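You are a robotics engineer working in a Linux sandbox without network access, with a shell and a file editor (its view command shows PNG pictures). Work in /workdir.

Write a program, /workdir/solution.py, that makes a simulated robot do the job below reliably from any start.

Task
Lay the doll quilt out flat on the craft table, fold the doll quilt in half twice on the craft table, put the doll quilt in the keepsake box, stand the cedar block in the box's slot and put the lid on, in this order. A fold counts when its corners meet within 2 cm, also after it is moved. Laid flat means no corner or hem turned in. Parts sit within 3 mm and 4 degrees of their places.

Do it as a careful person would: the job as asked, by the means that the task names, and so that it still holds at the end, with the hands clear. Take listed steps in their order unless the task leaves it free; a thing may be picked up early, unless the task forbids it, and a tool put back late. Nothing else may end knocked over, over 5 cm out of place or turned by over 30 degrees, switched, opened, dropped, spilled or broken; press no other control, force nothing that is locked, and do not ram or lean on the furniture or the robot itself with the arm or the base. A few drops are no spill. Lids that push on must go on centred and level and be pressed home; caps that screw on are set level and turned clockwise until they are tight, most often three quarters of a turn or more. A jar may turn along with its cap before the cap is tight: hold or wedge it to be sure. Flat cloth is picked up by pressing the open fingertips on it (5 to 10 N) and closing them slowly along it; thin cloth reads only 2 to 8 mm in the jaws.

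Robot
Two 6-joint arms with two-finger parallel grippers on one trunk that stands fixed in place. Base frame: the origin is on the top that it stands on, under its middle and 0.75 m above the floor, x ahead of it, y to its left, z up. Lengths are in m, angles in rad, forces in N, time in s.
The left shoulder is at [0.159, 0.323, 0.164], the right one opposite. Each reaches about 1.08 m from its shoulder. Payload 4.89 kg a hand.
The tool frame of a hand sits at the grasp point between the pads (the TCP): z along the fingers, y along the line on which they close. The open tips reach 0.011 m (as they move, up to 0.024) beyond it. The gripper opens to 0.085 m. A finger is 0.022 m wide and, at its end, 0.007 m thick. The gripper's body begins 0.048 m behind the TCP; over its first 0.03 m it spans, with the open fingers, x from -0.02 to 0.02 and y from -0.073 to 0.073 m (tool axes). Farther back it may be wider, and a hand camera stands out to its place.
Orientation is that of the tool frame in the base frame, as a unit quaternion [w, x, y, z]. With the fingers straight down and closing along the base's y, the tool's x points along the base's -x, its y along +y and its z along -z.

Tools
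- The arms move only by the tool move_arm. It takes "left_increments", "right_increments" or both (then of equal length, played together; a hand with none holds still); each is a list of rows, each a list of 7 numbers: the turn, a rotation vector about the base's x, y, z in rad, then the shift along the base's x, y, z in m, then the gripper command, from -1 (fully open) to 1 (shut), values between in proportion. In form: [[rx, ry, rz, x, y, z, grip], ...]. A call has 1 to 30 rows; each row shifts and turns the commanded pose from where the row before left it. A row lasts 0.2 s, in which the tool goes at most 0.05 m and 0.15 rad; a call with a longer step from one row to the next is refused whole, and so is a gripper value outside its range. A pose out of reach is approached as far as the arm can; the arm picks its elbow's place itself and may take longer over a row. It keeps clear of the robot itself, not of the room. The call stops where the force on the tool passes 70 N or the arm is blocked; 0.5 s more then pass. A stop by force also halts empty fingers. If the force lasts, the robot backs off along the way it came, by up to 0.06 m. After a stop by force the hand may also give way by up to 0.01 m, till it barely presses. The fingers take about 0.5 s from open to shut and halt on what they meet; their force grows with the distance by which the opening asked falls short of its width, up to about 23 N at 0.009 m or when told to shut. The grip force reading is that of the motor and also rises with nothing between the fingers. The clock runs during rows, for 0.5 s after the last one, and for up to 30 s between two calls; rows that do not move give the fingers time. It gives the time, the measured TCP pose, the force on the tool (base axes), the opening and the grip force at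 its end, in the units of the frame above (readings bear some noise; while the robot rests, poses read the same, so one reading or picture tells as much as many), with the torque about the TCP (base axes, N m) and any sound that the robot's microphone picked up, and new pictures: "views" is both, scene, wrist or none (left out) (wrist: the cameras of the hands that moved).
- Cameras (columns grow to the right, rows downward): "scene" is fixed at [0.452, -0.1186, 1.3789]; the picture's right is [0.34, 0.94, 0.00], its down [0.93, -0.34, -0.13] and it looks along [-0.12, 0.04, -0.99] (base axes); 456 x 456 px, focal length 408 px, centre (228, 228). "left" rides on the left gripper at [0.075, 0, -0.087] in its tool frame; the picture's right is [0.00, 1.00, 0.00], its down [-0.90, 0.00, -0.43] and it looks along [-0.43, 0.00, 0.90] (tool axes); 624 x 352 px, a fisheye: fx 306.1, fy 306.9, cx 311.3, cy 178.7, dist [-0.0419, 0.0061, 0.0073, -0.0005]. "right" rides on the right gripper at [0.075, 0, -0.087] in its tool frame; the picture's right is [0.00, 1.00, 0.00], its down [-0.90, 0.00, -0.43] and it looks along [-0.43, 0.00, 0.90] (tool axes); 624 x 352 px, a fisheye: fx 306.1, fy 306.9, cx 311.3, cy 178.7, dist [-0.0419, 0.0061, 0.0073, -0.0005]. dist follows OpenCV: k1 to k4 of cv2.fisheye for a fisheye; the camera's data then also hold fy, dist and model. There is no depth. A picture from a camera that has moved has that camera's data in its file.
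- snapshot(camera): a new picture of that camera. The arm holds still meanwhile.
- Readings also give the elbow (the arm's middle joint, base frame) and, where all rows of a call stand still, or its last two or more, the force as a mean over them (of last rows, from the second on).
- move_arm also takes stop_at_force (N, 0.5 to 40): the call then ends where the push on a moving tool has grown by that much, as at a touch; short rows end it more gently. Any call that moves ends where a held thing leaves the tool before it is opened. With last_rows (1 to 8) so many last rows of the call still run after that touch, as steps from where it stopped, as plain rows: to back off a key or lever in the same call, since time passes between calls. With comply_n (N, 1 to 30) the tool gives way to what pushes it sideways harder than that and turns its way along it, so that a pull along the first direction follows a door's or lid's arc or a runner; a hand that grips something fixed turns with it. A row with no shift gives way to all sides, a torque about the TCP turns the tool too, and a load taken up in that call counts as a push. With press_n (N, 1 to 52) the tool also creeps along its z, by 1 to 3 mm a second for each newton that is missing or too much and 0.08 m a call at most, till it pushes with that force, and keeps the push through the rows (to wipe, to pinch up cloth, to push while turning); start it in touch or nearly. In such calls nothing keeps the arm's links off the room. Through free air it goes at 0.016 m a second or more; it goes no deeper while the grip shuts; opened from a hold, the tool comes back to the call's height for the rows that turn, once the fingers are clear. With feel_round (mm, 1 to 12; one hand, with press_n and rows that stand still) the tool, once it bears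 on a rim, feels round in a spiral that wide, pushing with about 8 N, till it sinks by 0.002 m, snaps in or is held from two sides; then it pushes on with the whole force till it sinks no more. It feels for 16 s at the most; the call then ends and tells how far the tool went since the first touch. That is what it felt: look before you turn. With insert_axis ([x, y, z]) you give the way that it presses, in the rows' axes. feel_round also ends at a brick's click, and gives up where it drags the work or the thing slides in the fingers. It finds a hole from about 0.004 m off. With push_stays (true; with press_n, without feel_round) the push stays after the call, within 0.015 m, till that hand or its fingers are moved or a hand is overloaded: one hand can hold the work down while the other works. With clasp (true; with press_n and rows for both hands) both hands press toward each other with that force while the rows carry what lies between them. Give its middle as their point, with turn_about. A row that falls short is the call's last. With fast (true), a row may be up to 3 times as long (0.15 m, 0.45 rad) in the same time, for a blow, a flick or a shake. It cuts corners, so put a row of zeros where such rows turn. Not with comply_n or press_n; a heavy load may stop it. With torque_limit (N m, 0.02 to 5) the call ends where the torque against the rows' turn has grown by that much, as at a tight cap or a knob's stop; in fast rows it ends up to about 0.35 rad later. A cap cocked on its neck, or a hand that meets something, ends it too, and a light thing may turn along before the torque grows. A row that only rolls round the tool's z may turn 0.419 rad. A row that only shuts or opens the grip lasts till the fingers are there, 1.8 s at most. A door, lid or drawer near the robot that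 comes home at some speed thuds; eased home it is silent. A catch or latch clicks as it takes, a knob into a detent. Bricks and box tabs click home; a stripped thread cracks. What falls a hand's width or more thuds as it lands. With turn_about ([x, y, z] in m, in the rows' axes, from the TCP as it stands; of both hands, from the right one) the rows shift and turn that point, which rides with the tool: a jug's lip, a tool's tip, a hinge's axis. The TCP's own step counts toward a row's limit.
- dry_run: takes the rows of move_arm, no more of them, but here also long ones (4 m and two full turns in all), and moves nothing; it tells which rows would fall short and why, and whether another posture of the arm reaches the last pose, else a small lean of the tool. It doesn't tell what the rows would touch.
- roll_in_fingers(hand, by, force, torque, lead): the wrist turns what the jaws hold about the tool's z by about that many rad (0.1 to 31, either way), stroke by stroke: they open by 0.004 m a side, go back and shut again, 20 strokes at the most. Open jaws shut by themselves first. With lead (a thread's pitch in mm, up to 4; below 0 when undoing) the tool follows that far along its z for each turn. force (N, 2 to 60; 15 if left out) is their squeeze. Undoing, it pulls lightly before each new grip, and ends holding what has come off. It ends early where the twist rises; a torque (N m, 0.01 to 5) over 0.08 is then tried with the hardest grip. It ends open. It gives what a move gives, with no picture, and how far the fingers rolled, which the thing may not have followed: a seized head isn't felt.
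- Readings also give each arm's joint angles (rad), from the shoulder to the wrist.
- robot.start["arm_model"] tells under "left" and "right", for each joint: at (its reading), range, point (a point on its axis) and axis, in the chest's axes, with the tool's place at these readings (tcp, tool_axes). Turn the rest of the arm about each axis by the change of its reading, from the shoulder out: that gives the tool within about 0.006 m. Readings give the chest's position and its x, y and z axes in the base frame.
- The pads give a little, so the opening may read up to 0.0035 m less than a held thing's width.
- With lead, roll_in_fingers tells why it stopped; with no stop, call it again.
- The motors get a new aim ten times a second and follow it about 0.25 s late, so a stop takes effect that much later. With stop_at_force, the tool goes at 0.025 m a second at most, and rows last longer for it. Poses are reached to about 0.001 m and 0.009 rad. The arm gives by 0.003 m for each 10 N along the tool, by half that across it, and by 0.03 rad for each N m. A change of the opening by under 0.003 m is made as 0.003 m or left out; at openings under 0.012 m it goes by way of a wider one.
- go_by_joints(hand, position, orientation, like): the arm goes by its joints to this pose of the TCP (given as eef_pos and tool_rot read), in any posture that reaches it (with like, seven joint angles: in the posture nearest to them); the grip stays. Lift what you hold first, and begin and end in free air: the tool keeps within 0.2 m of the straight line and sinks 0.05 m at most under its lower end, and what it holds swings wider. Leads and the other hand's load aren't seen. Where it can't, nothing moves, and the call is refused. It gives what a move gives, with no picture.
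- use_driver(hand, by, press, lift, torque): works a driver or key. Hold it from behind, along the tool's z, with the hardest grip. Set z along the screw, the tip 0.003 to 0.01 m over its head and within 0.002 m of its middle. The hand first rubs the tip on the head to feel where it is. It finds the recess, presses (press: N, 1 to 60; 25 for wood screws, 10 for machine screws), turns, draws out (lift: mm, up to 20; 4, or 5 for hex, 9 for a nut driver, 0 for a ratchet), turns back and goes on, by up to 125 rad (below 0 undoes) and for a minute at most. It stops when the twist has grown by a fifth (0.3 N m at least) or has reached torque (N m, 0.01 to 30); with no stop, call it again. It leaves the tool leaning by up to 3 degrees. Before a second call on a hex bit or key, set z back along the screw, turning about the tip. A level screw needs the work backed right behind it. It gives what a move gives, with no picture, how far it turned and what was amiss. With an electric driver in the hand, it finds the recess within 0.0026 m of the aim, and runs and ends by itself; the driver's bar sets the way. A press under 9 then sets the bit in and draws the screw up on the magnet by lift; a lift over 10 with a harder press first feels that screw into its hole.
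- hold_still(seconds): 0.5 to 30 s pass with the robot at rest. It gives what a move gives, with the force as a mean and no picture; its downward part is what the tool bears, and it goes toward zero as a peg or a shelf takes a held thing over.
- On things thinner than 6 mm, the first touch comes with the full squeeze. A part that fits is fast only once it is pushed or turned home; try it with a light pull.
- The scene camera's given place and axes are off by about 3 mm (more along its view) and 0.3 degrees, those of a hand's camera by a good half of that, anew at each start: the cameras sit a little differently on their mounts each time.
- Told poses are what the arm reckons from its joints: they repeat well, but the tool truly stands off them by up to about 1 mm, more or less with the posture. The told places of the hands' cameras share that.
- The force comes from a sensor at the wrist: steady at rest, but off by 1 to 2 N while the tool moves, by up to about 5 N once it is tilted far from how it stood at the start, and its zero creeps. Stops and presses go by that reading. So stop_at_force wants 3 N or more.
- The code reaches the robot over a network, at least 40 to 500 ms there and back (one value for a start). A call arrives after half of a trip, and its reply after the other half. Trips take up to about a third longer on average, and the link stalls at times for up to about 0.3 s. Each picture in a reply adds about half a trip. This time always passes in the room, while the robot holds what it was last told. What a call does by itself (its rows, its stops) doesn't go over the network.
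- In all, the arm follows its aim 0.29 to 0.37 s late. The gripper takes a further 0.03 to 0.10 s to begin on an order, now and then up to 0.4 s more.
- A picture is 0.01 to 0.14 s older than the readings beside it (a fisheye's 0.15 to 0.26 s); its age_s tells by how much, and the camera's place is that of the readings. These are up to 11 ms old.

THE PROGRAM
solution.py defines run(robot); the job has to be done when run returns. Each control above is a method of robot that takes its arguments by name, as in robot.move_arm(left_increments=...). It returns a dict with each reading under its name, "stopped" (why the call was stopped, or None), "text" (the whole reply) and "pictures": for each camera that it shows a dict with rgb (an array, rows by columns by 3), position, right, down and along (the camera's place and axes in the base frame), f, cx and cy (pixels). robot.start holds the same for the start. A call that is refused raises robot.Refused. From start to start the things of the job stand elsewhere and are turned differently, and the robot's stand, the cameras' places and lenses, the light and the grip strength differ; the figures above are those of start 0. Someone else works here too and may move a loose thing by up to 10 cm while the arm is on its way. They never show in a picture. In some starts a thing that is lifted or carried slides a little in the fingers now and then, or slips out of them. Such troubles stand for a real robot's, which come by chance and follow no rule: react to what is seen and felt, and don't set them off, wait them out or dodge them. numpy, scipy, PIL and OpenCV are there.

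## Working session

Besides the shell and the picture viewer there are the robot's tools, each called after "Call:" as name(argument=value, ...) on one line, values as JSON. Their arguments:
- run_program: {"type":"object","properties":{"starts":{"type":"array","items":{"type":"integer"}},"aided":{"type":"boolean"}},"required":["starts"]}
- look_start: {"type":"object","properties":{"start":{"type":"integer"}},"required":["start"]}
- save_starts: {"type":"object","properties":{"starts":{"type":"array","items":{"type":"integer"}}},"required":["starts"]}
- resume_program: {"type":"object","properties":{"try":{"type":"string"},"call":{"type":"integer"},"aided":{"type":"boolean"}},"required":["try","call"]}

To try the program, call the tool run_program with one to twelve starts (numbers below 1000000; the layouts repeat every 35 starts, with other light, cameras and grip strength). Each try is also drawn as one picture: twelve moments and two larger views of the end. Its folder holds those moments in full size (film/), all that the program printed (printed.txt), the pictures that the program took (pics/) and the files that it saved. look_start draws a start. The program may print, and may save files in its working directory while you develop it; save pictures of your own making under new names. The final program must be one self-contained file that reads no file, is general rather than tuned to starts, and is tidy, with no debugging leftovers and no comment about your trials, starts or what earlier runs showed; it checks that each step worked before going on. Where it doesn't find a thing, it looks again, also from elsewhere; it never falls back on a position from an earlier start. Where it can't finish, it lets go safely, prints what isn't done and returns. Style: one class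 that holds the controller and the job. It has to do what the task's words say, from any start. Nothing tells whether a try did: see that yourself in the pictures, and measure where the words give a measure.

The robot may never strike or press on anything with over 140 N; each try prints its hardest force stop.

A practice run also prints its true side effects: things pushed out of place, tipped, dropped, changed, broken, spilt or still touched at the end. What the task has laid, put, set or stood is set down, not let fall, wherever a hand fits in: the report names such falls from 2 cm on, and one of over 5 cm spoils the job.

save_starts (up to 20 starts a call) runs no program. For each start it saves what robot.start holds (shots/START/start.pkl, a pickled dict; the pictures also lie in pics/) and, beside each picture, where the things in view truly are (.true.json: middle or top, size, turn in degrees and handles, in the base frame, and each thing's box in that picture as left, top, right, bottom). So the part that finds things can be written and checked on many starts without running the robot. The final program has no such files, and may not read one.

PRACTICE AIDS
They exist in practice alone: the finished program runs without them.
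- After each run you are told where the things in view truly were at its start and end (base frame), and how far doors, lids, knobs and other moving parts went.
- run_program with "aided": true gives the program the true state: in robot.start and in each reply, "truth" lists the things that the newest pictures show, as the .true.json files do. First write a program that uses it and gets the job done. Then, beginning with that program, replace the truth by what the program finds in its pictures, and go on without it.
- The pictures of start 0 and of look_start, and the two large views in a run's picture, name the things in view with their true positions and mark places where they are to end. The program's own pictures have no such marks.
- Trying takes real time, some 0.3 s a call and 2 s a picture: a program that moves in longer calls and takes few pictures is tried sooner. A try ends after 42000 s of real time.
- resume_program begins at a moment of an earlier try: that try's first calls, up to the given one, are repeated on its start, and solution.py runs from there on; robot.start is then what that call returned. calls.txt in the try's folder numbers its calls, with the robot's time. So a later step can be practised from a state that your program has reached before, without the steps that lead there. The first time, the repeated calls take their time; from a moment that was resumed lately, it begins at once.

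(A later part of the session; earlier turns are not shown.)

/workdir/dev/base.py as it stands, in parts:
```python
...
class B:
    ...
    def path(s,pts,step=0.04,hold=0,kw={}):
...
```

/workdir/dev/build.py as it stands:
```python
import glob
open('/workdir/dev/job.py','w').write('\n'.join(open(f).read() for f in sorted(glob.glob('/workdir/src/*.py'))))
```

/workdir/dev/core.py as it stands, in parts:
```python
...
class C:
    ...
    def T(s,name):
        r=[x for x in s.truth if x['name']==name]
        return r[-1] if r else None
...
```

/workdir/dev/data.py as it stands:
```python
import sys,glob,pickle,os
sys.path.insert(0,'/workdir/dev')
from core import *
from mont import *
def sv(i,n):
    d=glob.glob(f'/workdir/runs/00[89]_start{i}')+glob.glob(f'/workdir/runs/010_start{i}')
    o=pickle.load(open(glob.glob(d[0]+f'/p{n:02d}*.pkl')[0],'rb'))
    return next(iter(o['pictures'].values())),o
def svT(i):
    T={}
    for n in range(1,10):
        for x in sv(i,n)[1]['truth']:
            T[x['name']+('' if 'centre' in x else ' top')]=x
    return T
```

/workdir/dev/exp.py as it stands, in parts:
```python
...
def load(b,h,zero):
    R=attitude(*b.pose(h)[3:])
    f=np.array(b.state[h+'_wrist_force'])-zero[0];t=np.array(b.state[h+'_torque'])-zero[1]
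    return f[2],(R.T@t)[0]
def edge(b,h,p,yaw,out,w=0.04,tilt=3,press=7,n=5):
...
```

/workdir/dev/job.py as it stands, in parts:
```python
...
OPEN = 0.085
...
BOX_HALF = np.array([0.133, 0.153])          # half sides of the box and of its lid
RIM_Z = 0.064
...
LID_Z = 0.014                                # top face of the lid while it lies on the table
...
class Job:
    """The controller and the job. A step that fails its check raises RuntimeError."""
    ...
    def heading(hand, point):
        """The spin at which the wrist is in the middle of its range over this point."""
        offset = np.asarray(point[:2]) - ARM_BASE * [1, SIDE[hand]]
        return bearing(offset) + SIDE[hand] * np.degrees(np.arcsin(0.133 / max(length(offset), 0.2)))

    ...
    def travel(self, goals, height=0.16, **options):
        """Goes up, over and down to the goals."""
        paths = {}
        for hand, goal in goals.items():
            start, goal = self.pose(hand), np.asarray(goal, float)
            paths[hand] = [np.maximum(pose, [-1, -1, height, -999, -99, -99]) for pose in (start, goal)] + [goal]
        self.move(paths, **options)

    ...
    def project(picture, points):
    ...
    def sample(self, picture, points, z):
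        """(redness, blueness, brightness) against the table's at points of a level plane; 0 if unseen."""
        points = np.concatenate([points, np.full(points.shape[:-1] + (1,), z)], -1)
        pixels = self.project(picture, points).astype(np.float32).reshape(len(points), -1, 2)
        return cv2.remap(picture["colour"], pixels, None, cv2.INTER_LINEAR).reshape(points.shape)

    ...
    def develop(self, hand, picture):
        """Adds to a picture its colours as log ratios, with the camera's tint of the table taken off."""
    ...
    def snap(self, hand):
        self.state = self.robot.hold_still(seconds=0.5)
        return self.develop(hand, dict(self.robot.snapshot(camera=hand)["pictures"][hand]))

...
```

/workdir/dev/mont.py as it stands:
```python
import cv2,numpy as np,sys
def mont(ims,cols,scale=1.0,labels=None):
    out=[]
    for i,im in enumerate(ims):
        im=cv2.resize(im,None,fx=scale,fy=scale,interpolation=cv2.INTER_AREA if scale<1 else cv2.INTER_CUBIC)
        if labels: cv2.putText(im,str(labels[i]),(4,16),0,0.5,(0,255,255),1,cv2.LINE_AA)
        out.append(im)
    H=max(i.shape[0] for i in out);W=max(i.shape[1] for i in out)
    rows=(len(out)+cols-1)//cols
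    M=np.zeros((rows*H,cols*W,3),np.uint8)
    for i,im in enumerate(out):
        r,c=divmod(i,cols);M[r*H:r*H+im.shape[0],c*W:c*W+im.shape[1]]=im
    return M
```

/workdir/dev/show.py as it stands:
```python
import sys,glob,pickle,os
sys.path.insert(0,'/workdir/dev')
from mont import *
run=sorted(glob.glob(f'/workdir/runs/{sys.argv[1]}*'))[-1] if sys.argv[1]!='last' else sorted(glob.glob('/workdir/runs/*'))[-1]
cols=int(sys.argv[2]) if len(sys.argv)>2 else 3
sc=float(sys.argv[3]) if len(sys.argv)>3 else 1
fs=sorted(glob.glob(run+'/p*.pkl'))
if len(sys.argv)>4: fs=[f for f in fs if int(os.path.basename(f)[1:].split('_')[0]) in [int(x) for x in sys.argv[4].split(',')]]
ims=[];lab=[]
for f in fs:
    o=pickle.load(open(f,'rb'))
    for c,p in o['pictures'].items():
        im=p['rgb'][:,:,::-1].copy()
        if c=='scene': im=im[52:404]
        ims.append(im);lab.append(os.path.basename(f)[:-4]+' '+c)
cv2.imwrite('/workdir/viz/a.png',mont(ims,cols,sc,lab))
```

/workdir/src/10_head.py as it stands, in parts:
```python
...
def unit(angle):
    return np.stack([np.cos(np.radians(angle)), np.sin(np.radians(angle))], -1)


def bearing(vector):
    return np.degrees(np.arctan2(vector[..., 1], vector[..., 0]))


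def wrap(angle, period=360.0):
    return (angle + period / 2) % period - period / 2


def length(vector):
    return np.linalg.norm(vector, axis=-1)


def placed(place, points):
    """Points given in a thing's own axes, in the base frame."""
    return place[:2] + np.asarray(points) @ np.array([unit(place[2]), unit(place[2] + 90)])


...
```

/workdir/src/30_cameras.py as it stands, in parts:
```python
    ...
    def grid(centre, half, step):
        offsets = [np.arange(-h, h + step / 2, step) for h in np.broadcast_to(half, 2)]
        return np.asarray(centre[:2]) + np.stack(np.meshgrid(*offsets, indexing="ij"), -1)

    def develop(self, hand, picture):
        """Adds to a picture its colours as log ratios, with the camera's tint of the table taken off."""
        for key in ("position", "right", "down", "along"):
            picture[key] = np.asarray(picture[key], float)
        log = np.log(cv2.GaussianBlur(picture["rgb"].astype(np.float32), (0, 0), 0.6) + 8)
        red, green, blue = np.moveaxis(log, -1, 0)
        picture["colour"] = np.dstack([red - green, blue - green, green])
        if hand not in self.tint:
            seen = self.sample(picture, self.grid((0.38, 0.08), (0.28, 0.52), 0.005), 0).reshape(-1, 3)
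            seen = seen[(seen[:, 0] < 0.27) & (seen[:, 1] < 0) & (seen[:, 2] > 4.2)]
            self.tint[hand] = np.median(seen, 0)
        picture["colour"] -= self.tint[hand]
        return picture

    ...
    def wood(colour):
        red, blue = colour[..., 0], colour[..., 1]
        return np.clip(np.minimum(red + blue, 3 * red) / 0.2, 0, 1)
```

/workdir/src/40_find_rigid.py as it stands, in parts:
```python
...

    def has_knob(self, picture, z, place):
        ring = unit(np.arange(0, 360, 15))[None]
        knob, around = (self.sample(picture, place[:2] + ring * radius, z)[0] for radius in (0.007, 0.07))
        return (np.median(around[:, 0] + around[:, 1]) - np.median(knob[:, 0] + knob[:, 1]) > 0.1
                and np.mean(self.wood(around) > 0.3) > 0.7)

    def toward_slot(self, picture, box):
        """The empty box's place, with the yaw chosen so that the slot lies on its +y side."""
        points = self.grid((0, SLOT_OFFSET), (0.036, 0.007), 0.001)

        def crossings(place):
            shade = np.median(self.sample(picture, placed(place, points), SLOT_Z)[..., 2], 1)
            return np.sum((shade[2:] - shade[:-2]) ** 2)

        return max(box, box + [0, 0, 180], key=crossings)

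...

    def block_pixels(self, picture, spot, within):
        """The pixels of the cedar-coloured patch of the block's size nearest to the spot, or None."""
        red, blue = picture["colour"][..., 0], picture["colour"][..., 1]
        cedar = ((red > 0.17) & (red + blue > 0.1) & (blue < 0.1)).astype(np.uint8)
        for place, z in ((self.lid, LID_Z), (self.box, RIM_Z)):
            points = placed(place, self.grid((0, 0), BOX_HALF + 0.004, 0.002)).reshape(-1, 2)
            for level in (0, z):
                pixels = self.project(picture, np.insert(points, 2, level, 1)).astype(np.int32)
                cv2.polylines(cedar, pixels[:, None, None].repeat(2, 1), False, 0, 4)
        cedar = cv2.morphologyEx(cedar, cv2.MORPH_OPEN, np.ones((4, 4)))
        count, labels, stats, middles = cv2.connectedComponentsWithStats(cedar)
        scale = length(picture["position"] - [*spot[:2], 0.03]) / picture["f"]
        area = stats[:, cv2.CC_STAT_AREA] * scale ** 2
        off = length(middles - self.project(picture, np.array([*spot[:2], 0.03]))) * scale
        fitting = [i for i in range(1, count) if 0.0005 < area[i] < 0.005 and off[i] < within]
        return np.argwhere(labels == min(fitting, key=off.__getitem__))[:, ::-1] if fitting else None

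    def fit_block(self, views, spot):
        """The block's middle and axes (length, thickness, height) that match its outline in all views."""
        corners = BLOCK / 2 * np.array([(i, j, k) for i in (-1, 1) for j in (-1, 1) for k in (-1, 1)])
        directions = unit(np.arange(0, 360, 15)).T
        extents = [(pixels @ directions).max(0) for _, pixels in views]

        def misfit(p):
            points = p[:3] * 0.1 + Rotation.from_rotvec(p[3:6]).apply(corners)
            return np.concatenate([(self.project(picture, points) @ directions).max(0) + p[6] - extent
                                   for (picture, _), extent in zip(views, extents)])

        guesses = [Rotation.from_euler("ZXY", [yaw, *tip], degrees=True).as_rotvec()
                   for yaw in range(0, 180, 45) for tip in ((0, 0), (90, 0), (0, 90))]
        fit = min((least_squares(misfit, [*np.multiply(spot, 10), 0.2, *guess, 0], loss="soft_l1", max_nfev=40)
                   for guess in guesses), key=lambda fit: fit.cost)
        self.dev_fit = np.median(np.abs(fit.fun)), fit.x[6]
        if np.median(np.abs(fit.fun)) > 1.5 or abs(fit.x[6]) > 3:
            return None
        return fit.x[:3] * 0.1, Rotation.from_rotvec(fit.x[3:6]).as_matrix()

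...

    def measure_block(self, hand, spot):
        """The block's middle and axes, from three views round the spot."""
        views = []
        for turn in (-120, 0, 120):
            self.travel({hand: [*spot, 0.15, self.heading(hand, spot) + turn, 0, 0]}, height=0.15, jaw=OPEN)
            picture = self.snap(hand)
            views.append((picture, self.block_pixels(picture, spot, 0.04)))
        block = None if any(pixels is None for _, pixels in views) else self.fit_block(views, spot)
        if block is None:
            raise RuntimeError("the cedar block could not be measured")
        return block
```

```bash
cd /workdir && ls runs/065_start28 runs/065_start7 runs/065_start29 && cat runs/065_start*/log.txt; python dev/show.py 065_start29 2 1 11,12,13,14,15,16 && cp viz/a.png viz/b.png; python dev/show.py 065_start28 2 1 16,17,18,19; cp viz/a.png viz/c.png; python dev/show.py 065_start7 2 1 13,14
```

```text
runs/065_start28:
calls.txt
film
film.png
log.txt
p01_.pkl
p02_.pkl
p03_.pkl
p04_.pkl
p05_.pkl
p06_.pkl
p07_.pkl
p08_.pkl
p09_.pkl
p10_.pkl
p11_.pkl
p12_.pkl
p13_.pkl
p14_.pkl
p15_.pkl
p16_.pkl
p17_.pkl
p18_.pkl
p19_.pkl
p20_.pkl
pics
printed.txt
solution.py

runs/065_start29:
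calls.txt
film
film.png
log.txt
p01_.pkl
p02_.pkl
p03_.pkl
p04_.pkl
p05_.pkl
p06_.pkl
p07_.pkl
p08_.pkl
p09_.pkl
p10_.pkl
p11_.pkl
p12_.pkl
p13_.pkl
p14_.pkl
p15_.pkl
p16_.pkl
pics
printed.txt
solution.py

runs/065_start7:
calls.txt
film
film.png
log.txt
p01_.pkl
p02_.pkl
p03_.pkl
p04_.pkl
p05_.pkl
p06_.pkl
p07_.pkl
p08_.pkl
p09_.pkl
p10_.pkl
p11_.pkl
p12_.pkl
p13_.pkl
p14_.pkl
p15_.pkl
pics
printed.txt
solution.py
```

View /workdir/viz/b.png

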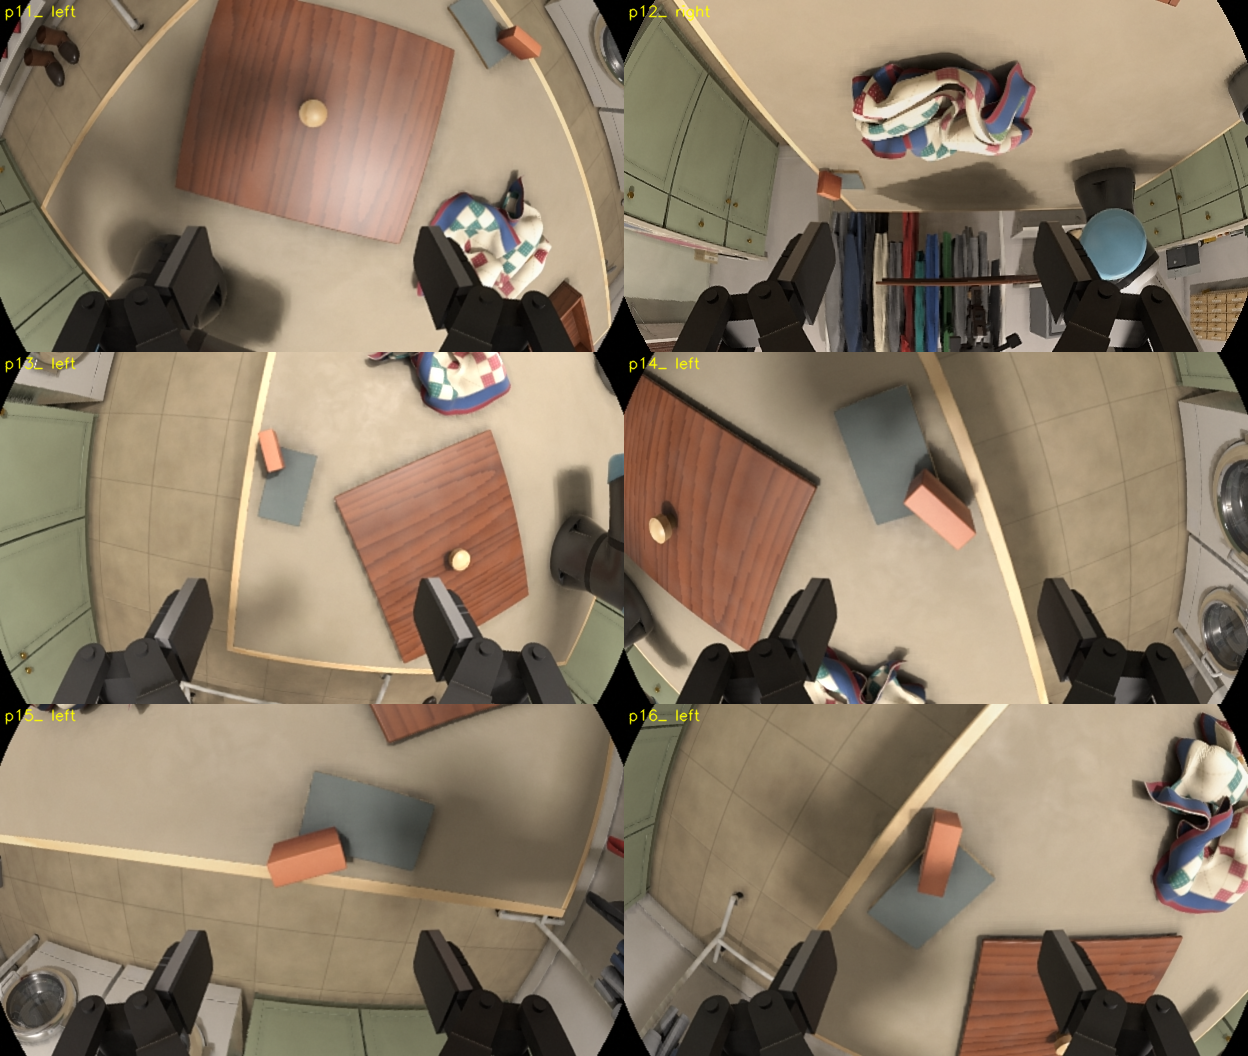

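```bash
cd /workdir && python - <<'E'
import pickle,glob,cv2,numpy as np
ims=[]
for s in (10,29,33,7,28):
    for f in sorted(glob.glob(f'runs/065_start{s}/p*.pkl')):
        o=pickle.load(open(f,'rb'));c,p=next(iter(o['pictures'].items()))
        if c=='right' and p['position'][2]<0.35: ims.append(cv2.resize(p['rgb'][255:305,230:450,::-1],None,fx=5,fy=4,interpolation=cv2.INTER_CUBIC))
cv2.imwrite('viz/b.png',np.vstack(ims))
E
```

```text
(no output)
```

View /workdir/viz/b.png

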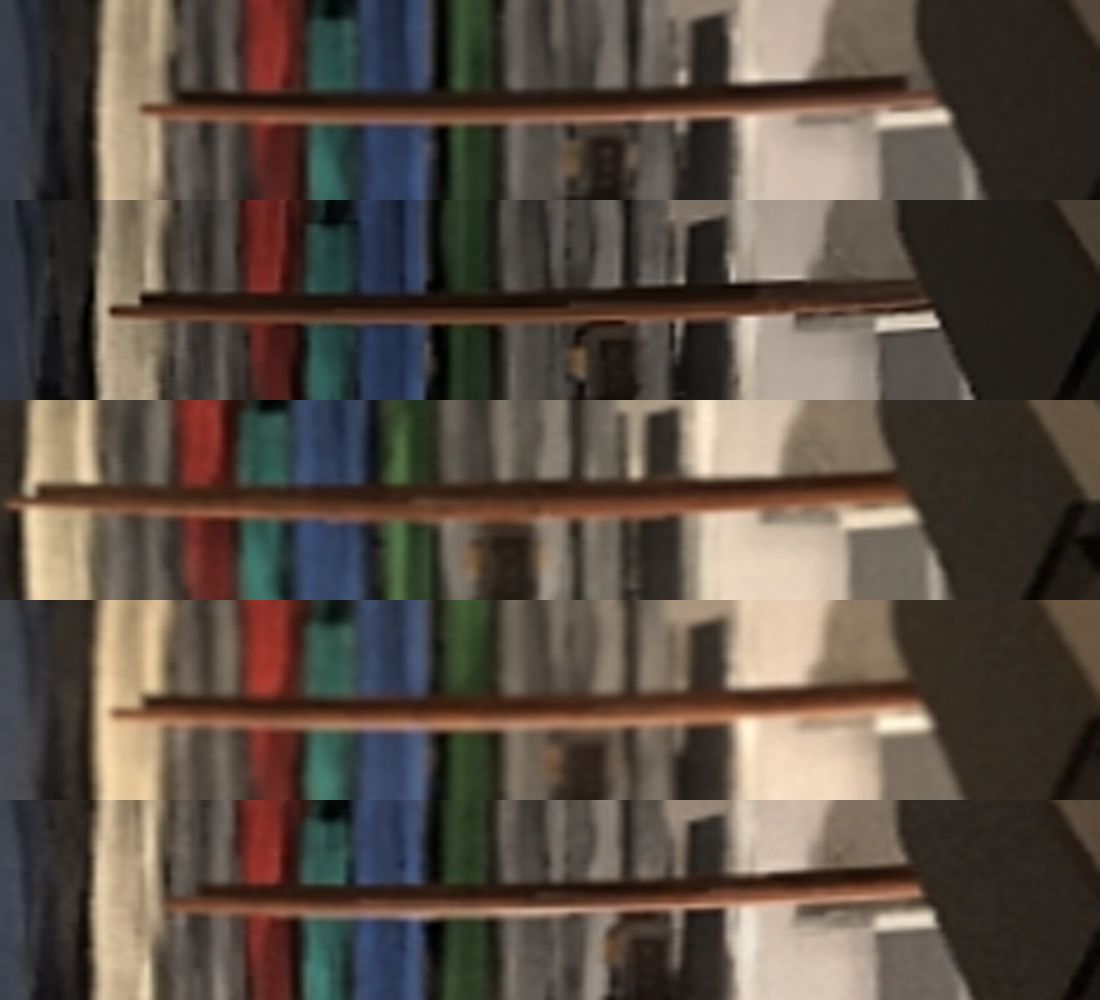

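```bash
cd /workdir && python dev/show.py 065_start28 2 1 17,18,19,20; cp viz/a.png viz/c.png; python dev/show.py 065_start7 2 1 14,15; python -c "
import cv2,numpy as np
cv2.imwrite('viz/c.png',np.vstack([cv2.imread('viz/c.png'),cv2.imread('viz/a.png')]))"
```

```text
(no output)
```

View /workdir/viz/c.png

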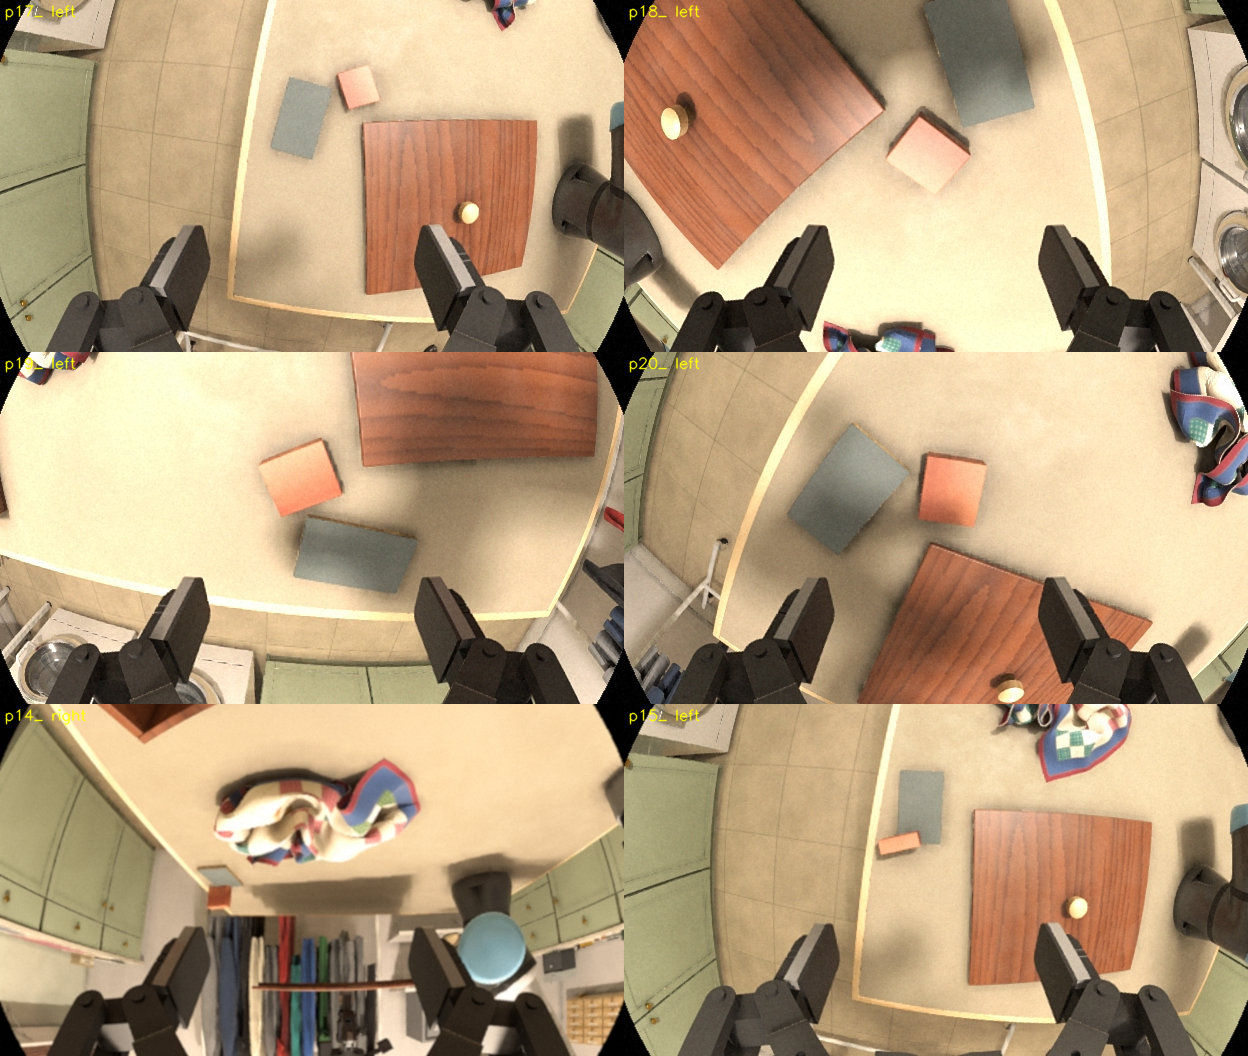

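```bash
cd /workdir && cat dev/t_rigid.py | head -40; cat > dev/off.py <<'E'
import sys,glob,pickle,os
sys.path.insert(0,'/workdir/dev')
from harness import *
from mont import mont
def offline():
    J=Job.__new__(Job);J.tint={};return J
def load(run,J=None):
    J=J or offline();out={}
    for f in sorted(glob.glob(f'/workdir/runs/{run}/p*.pkl')):
        o=pickle.load(open(f,'rb'));c,p=next(iter(o['pictures'].items()))
        if c=='scene': continue
        p=J.develop(c,dict(p));p['truth']={t['name']:t for t in o.get('truth') or [] if 'centre' in t};p['tag']=os.path.basename(f)[:-4];p['cam']=c
        out[int(os.path.basename(f)[1:].split('_')[0])]=p
    return J,out
E
python - <<'E'
import sys;sys.path.insert(0,'/workdir/dev')
from off import *
ims=[]
for run,ids in (('065_start28',(17,18,19,20)),('065_start7',(15,)),('065_start29',(14,15,16)),('065_start10',(15,16))):
    J,P=load(run);print(J.tint)
    for i in ids:
        p=P[i];c=J.project(p,np.array(p['truth']['cedar block']['centre'])).astype(int)
        sl=np.s_[max(c[1]-60,0):max(c[1]-60,0)+120,c[0]-60:c[0]+60]
        col=p['colour'][sl];g=lambda x:cv2.applyColorMap(np.clip(128+x*400,0,255).astype(np.uint8),cv2.COLORMAP_TURBO)
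        ims.append(np.vstack([p['rgb'][sl][...,::-1],g(col[...,0]),g(col[...,1]),g(col[...,0]+col[...,1]),g(col[...,0]+0.5*col[...,1])]))
cv2.imwrite('viz/a.png',cv2.resize(np.hstack(ims),None,fx=1.3,fy=1.3))
E
```

```text
import sys,time;sys.path.insert(0,'/workdir/dev')
from data import sv,svT
from job import *
J=Job.__new__(Job);E={0:[],1:[]}
for i in range(35):
    J.tint={};T=svT(i)
    for lid,n,name,z in((1,2,'keepsake box lid',LID_Z),(0,3,'keepsake box',RIM_Z)):
        p,o=sv(i,n);p=J.develop(str(n),p);t=[x for x in o['truth'] if x['name']==name][-1]
        g=J.match_outline(p,z,np.array(t['centre'][:2])+[0.08,-0.06])
        if g is None: print(i,name,'none');continue
        f,s=J.fit_outline(p,z,g);k=J.has_knob(p,z,f)
        if not lid: f=J.toward_slot(p,f)
        e=[*(f[:2]-t['centre'][:2])*1000,wrap(f[2]-t['yaw'],180 if lid else 360),s,J.dev_grow*1000];E[lid].append(e)
        ring=unit(np.arange(0,360,15))[None];K=[J.sample(p,f[:2]+ring*r,z)[0] for r in(0.007,0.035,0.08)]
        if k!=lid: print(np.round([np.median(x,0) for x in K],2).tolist())
        if k!=lid or s<0.8 or abs(e[2])>1 or np.hypot(*e[:2])>4.5: print(i,name,k,np.round(e,2))
for l in E: print(l,np.round(np.mean(E[l],0),2),np.round(np.std(E[l],0),2))
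{'right': array([ 0.132, -0.195,  5.23 ], dtype=float32), 'left': array([ 0.022, -0.169,  5.537], dtype=float32)}
{'right': array([ 0.148, -0.238,  5.314], dtype=float32), 'left': array([ 0.113, -0.213,  5.404], dtype=float32)}
{'right': array([ 0.119, -0.177,  5.165], dtype=float32), 'left': array([ 0.094, -0.15 ,  5.206], dtype=float32)}
{'right': array([ 0.128, -0.188,  5.209], dtype=float32), 'left': array([ 0.129, -0.205,  5.254], dtype=float32)}
```

View /workdir/viz/a.png

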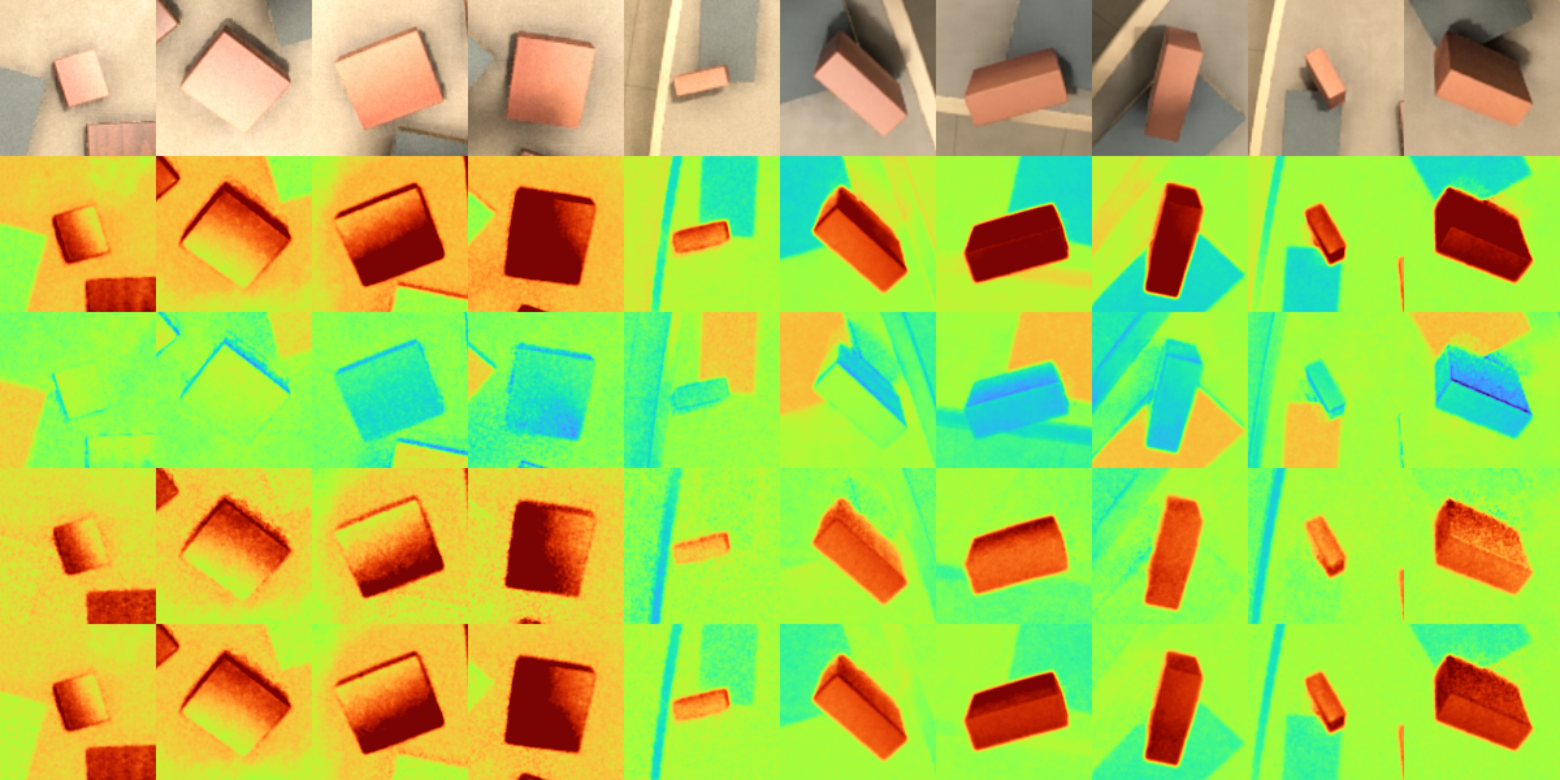

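```bash
cd /workdir && python - <<'E'
import re
s=open('src/30_cameras.py').read()
s=s.replace('''            seen = seen[(seen[:, 0] < 0.27) & (seen[:, 1] < 0) & (seen[:, 2] > 4.2)]
''','''            glare = seen[:, 0] + seen[:, 2] > np.log(254)
            seen = seen[(seen[:, 0] < 0.27) & (seen[:, 1] < 0) & (seen[:, 2] > 4.2) & ~glare]
''')
open('src/30_cameras.py','w').write(s)
s=open('src/40_find_rigid.py').read()
a=s.index('    def block_pixels');b=s.index('    def fit_block')
s=s[:a]+'''    def block_pixels(self, picture, spot, within):
        """The pixels of the cedar-coloured patch of the block's size nearest to the spot, or None."""
        red, blue = picture["colour"][..., 0], picture["colour"][..., 1]
        cedar = ((red > 0.15) & (red + blue / 2 > 0.11) & (blue < 0.1)).astype(np.uint8)
        for place, z in ((self.lid, LID_Z), (self.box, RIM_Z)):
            points = placed(place, self.grid((0, 0), BOX_HALF + 0.004, 0.002)).reshape(-1, 2)
            for level in (0, z):
                pixels = self.project(picture, np.insert(points, 2, level, 1)).astype(np.int32)
                cv2.polylines(cedar, pixels[:, None, None].repeat(2, 1), False, 0, 4)
        count, labels, stats, middles = cv2.connectedComponentsWithStats(cv2.erode(cedar, np.ones((3, 3))))
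        scale = length(picture["position"] - [*spot[:2], 0.03]) / picture["f"]
        area = stats[:, cv2.CC_STAT_AREA] * scale ** 2
        off = length(middles - self.project(picture, np.array([*spot[:2], 0.03]))) * scale
        fitting = [i for i in range(1, count) if 0.0003 < area[i] < 0.005 and off[i] < within]
        if not fitting:
            return None
        # Glare bleaches the wood, so the patch is grown through it up to the next edge.
        away = cv2.distanceTransform(np.uint8(labels != min(fitting, key=off.__getitem__)), cv2.DIST_L2, 3)
        unsure = (away < 3) | (away * scale < 0.04) & (picture["rgb"][..., 0] > 240)
        seeds = np.where(away == 0, 1, np.where(unsure, 0, 2)).astype(np.int32)
        return np.argwhere(cv2.watershed(np.ascontiguousarray(picture["rgb"]), seeds) == 1)[:, ::-1]

'''+s[b:]
s=s.replace('''        return (np.median(around[:, 0] + around[:, 1]) - np.median(knob[:, 0] + knob[:, 1]) > 0.1
                and np.mean(self.wood(around) > 0.3) > 0.7)''','''        redder, bluer, _ = np.median(around, 0) - np.median(knob, 0)
        return redder + bluer > 0.1 and bluer > -0.02 and np.mean(self.wood(around) > 0.3) > 0.7''')
open('src/40_find_rigid.py','w').write(s)
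E
python dev/build.py; cat > dev/t_block.py <<'E'
import sys;sys.path.insert(0,'/workdir/dev')
from off import *
from data import sv,svT
ims=[]
def show(J,p,px):
    c=J.project(p,np.array(p['truth']['cedar block']['centre'])).astype(int);im=p['rgb'][...,::-1].copy()
    if px is not None: cv2.polylines(im,[cv2.convexHull(px.astype(np.int32))],True,(0,255,0))
    im=np.pad(im,((60,60),(60,60),(0,0)));ims.append(im[c[1]:c[1]+120,c[0]:c[0]+120])
for run in ('065_start28','065_start7','065_start29','065_start10','065_start33'):
    J,P=load(run);T={}
    for p in P.values(): T.update(p['truth'])
    J.lid=np.array([*T['keepsake box lid']['centre'][:2],T['keepsake box lid']['yaw']]);J.box=np.array([.5,-.3,0]);t=T['cedar block']
    V=[(p,J.block_pixels(p,np.array(t['centre']),0.04)) for p in list(P.values())[-4:] if 'cedar block' in p['truth']]
    for v in V: show(J,*v)
    if run.endswith('t7'): continue
    r=J.fit_block(V[1:],t['centre'][:2]);print(run,J.tint['left'],r and((r[0]-t['centre'])*1000,r[1][2],wrap(bearing(r[1][:2,0])-t['yaw'],180)),t['tilt'],J.dev_fit)
for i in range(35):
    J=offline();T=svT(i);t=T['cedar block'];J.lid=np.array([*T['keepsake box lid']['centre'][:2],T['keepsake box lid']['yaw']]);J.box=np.array([.5,-.3,0])
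    for n in (2,4,6):
        p,o=sv(i,n);p=J.develop('l',p);p['truth']=T
        if n>2:
            px=J.block_pixels(p,np.array(t['centre']),0.2);show(J,p,px)
cv2.imwrite('viz/a.png',mont(ims,13,1))
E
python dev/t_block.py; python dev/t_rigid.py
```

```text
19 keepsake box False [-0.79 -4.78 -0.36  0.94  0.24]
[[-0.07000000029802322, -0.019999999552965164, 0.18000000715255737], [0.23999999463558197, -0.05000000074505806, -0.4099999964237213], [0.2800000011920929, -0.07000000029802322, -0.5]]
33 keepsake box lid False [-0.07  0.01 -0.41  0.95 -2.07]
[[-0.05000000074505806, 0.009999999776482582, 0.10000000149011612], [0.25, -0.05000000074505806, -0.41999998688697815], [0.28999999165534973, -0.09000000357627869, -0.4699999988079071]]
34 keepsake box lid False [ 2.41  0.33  0.29  0.98 -0.72]
0 [ 0.2  -0.41  0.1   0.98 -0.96] [1.51 1.85 0.33 0.03 0.84]
1 [ 0.56 -0.55  0.07  0.99 -0.89] [1.29 1.61 0.32 0.03 0.74]Traceback (most recent call last):
  File "/workdir/dev/t_block.py", line 16, in <module>
    r=J.fit_block(V[1:],t['centre'][:2]);print(run,J.tint['left'],r and((r[0]-t['centre'])*1000,r[1][2],wrap(bearing(r[1][:2,0])-t['yaw'],180)),t['tilt'],J.dev_fit)
  File "/workdir/dev/job.py", line 345, in fit_block
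    extents = [(pixels @ directions).max(0) for _, pixels in views]
                ~~~~~~~^~~~~~~~~~~~
ValueError: matmul: Input operand 0 does not have enough dimensions (has 0, gufunc core with signature (n?,k),(k,m?)->(n?,m?) requires 1)
```

View /workdir/viz/a.png

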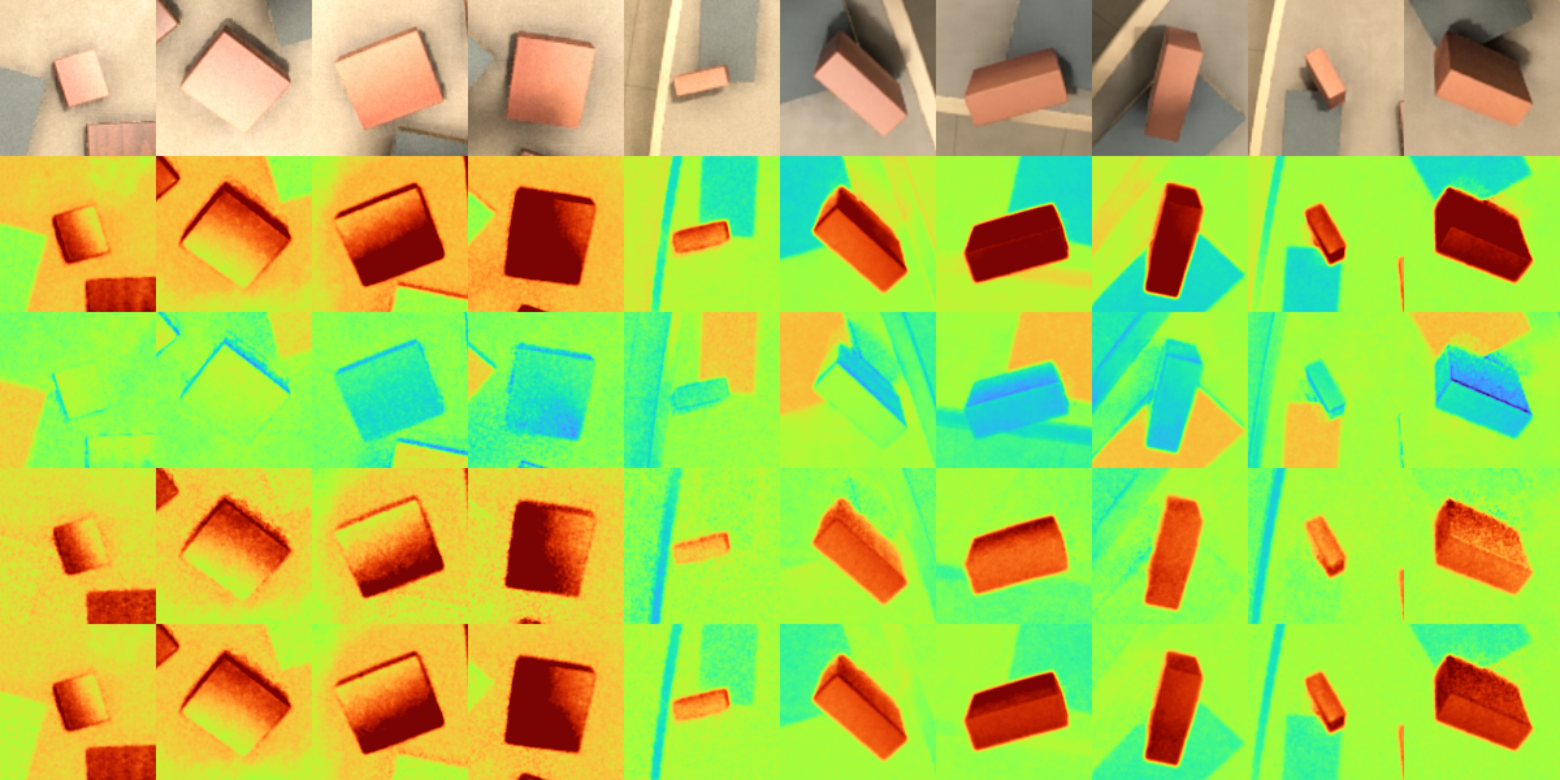

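```bash
cd /workdir && sed -i 's/    r=J.fit_block(V\[1:\],t\[.centre.\]\[:2\]);/    V=[v for v in V if v[1] is not None];r=J.fit_block(V[-3:],t["centre"][:2]);/' dev/t_block.py && python dev/t_block.py; python - <<'E'
import sys;sys.path.insert(0,'/workdir/dev')
from off import *
from data import sv,svT
for lid,n,name,z in((1,2,'keepsake box lid',LID_Z),(0,3,'keepsake box',RIM_Z)):
    D=[]
    for i in range(35):
        J=offline();p,o=sv(i,n);p=J.develop('l',p);t=[x for x in o['truth'] if x['name']==name][-1]
        ring=unit(np.arange(0,360,15))[None];K=[np.median(J.sample(p,t['centre'][:2]+ring*r,z+dz)[0],0) for r,dz in((0.009,0.03),(0.026,0.03))]
        D.append(K[1]-K[0])
    D=np.array(D);print(name,D.min(0),D.max(0),np.sort(D[:,0]+D[:,1]),np.sort(D[:,0]-D[:,2]))
E
```

```text
065_start28 [ 0.132 -0.2    5.174] (array([ 0.766, -0.458,  4.007]), array([-0.302, -0.953,  0.015]), np.float64(0.5460406622797791)) 90 (np.float64(0.47016696798996804), np.float64(-1.6352404956337547))
065_start29 [ 0.094 -0.15   5.205] (array([0.664, 0.349, 3.585]), array([0.001, 0.009, 1.   ]), np.float64(-0.4326862489244263)) 0 (np.float64(0.7065381262042152), np.float64(-1.902699224042058))
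065_start10 [ 0.129 -0.205  5.253] (array([-0.231,  0.549, -2.239]), array([ 0.162, -0.138,  0.977]), np.float64(-0.4849583263630848)) 15 (np.float64(1.1013451696794618), np.float64(-1.418588257064249))
065_start33 [ 0.121 -0.218  5.262] (array([ 0.276, -0.523, -2.131]), array([-0.003,  1.   , -0.029]), np.float64(-0.09714707729099814)) 90 (np.float64(0.516515120336102), np.float64(-1.686497238559653))
keepsake box lid [-0.008 -0.024 -0.759] [ 0.291  0.203 -0.097] [0.179 0.196 0.206 0.208 0.216 0.217 0.22  0.225 0.242 0.242 0.246 0.258 0.263 0.263 0.264 0.265 0.267 0.267 0.267 0.269 0.272 0.275 0.276 0.277 0.278 0.278 0.279 0.282 0.284 0.29  0.291 0.308 0.313
 0.329 0.342] [0.151 0.187 0.228 0.238 0.246 0.254 0.283 0.295 0.423 0.468 0.479 0.541 0.676 0.707 0.774 0.782 0.812 0.835 0.835 0.838 0.851 0.855 0.857 0.857 0.863 0.864 0.87  0.879 0.883 0.883 0.885 0.893 0.897
 0.937 0.953]
keepsake box [-0.015 -0.009 -0.049] [ 0.032  0.021 -0.008] [-0.016 -0.007 -0.004 -0.004 -0.003 -0.003 -0.003 -0.002 -0.002 -0.002 -0.001 -0.001 -0.001 -0.001  0.001  0.002  0.002  0.003  0.003  0.003  0.005  0.005  0.005  0.006  0.007  0.008  0.009  0.009
  0.009  0.009  0.01   0.01   0.013  0.015  0.023] [-0.003  0.001  0.007  0.009  0.01   0.011  0.015  0.017  0.017  0.017  0.021  0.021  0.022  0.024  0.026  0.027  0.028  0.029  0.029  0.031  0.032  0.033  0.034  0.034  0.035  0.037  0.037  0.041
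  0.042  0.045  0.045  0.046  0.049  0.06   0.062]
```

View /workdir/viz/a.png

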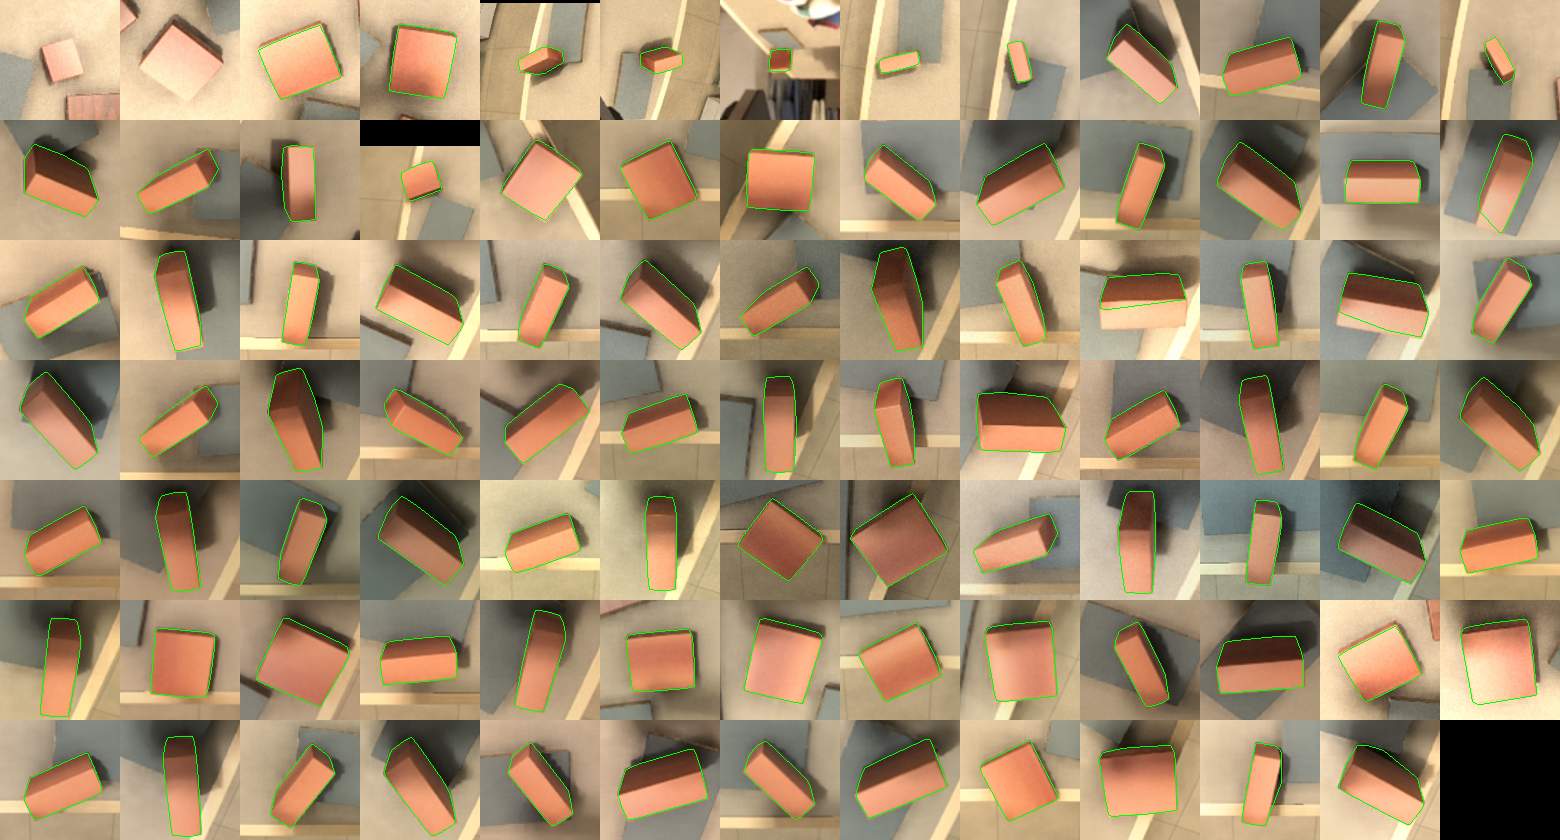

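```bash
cd /workdir && python - <<'E'
s=open('src/40_find_rigid.py').read()
a=s.index('    def has_knob');b=s.index('    def toward_slot')
s=s[:a]+'''    def has_knob(self, picture, z, place):
        ring = unit(np.arange(0, 360, 15))[None]
        knob, beside, around = (self.sample(picture, place[:2] + ring * radius, z + 0.03)[0]
                                for radius in (0.009, 0.026, 0.07))
        return (np.median(beside, 0) - np.median(knob, 0))[:2].sum() > 0.1 and np.mean(self.wood(around) > 0.3) > 0.7

'''+s[b:]
s=s.replace('''        cedar = ((red > 0.15) & (red + blue / 2 > 0.11) & (blue < 0.1)).astype(np.uint8)
''','''        glare = np.clip((picture["rgb"][..., 0] - 235.0) / 15, 0, 1)
        cedar = np.uint8((np.minimum(red - 0.04, red + blue / 2) > 0.11 - 0.11 * glare) & (blue < 0.1))
''')
s=s.replace('''        count, labels, stats, middles = cv2.connectedComponentsWithStats(cv2.erode(cedar, np.ones((3, 3))))
''','''        cedar = cv2.morphologyEx(cedar, cv2.MORPH_OPEN, np.ones((5, 5)))
        count, labels, stats, middles = cv2.connectedComponentsWithStats(cedar)
''')
a=s.index('        if not fitting:\n');b=s.index('    def fit_block')
s=s[:a]+'''        return np.argwhere(labels == min(fitting, key=off.__getitem__))[:, ::-1] if fitting else None

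'''+s[b:]
s=s.replace('0.0003 < area','0.0005 < area').replace('loss="soft_l1", max_nfev=40','loss="soft_l1", max_nfev=60')
a=s.index('    def measure_block')
s=s[:a]+'''    def measure_block(self, hand, spot):
        """The block's middle and axes, from views round the spot."""
        views = []
        for turn in (-135, -45, 45, 135):
            self.travel({hand: [*spot[:2], 0.13, self.heading(hand, spot) + turn, 0, 0]}, height=0.13, jaw=OPEN)
            picture = self.snap(hand)
            pixels = self.block_pixels(picture, spot, 0.04)
            if pixels is not None:
                views.append((picture, pixels))
        block = self.fit_block(views, spot[:2]) if len(views) > 2 else None
        if block is None:
            raise RuntimeError("the cedar block could not be measured")
        return block
'''
open('src/40_find_rigid.py','w').write(s)
E
python dev/build.py; python dev/t_block.py; python dev/t_rigid.py
```

```text
065_start28 [ 0.132 -0.2    5.174] (array([ 3.766,  1.875, -7.371]), array([ 0.034, -0.475,  0.879]), np.float64(1.9634840637389033)) 90 (np.float64(1.17095220459791), np.float64(-0.5234396194640987))
065_start29 [ 0.094 -0.15   5.205] (array([1.005, 0.275, 4.056]), array([0.003, 0.002, 1.   ]), np.float64(-0.5153870366388276)) 0 (np.float64(0.8269365855468891), np.float64(-1.8263264616891424))
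065_start10 [ 0.129 -0.205  5.253] (array([ 0.02 ,  0.32 , -1.944]), array([ 0.16 , -0.141,  0.977]), np.float64(-0.6527196574606933)) 15 (np.float64(1.1595801995658093), np.float64(-1.1764680436165573))
065_start33 [ 0.121 -0.218  5.262] (array([ 0.412, -0.396, -1.643]), array([-0.008,  0.999, -0.035]), np.float64(-0.3384064617723084)) 90 (np.float64(0.6182583646308615), np.float64(-1.3735456218042148))
19 keepsake box False [-0.79 -4.78 -0.36  0.94  0.24]
0 [ 0.2  -0.41  0.1   0.98 -0.96] [1.51 1.85 0.33 0.03 0.84]
1 [ 0.56 -0.55  0.07  0.99 -0.89] [1.29 1.61 0.32 0.03 0.74]
```

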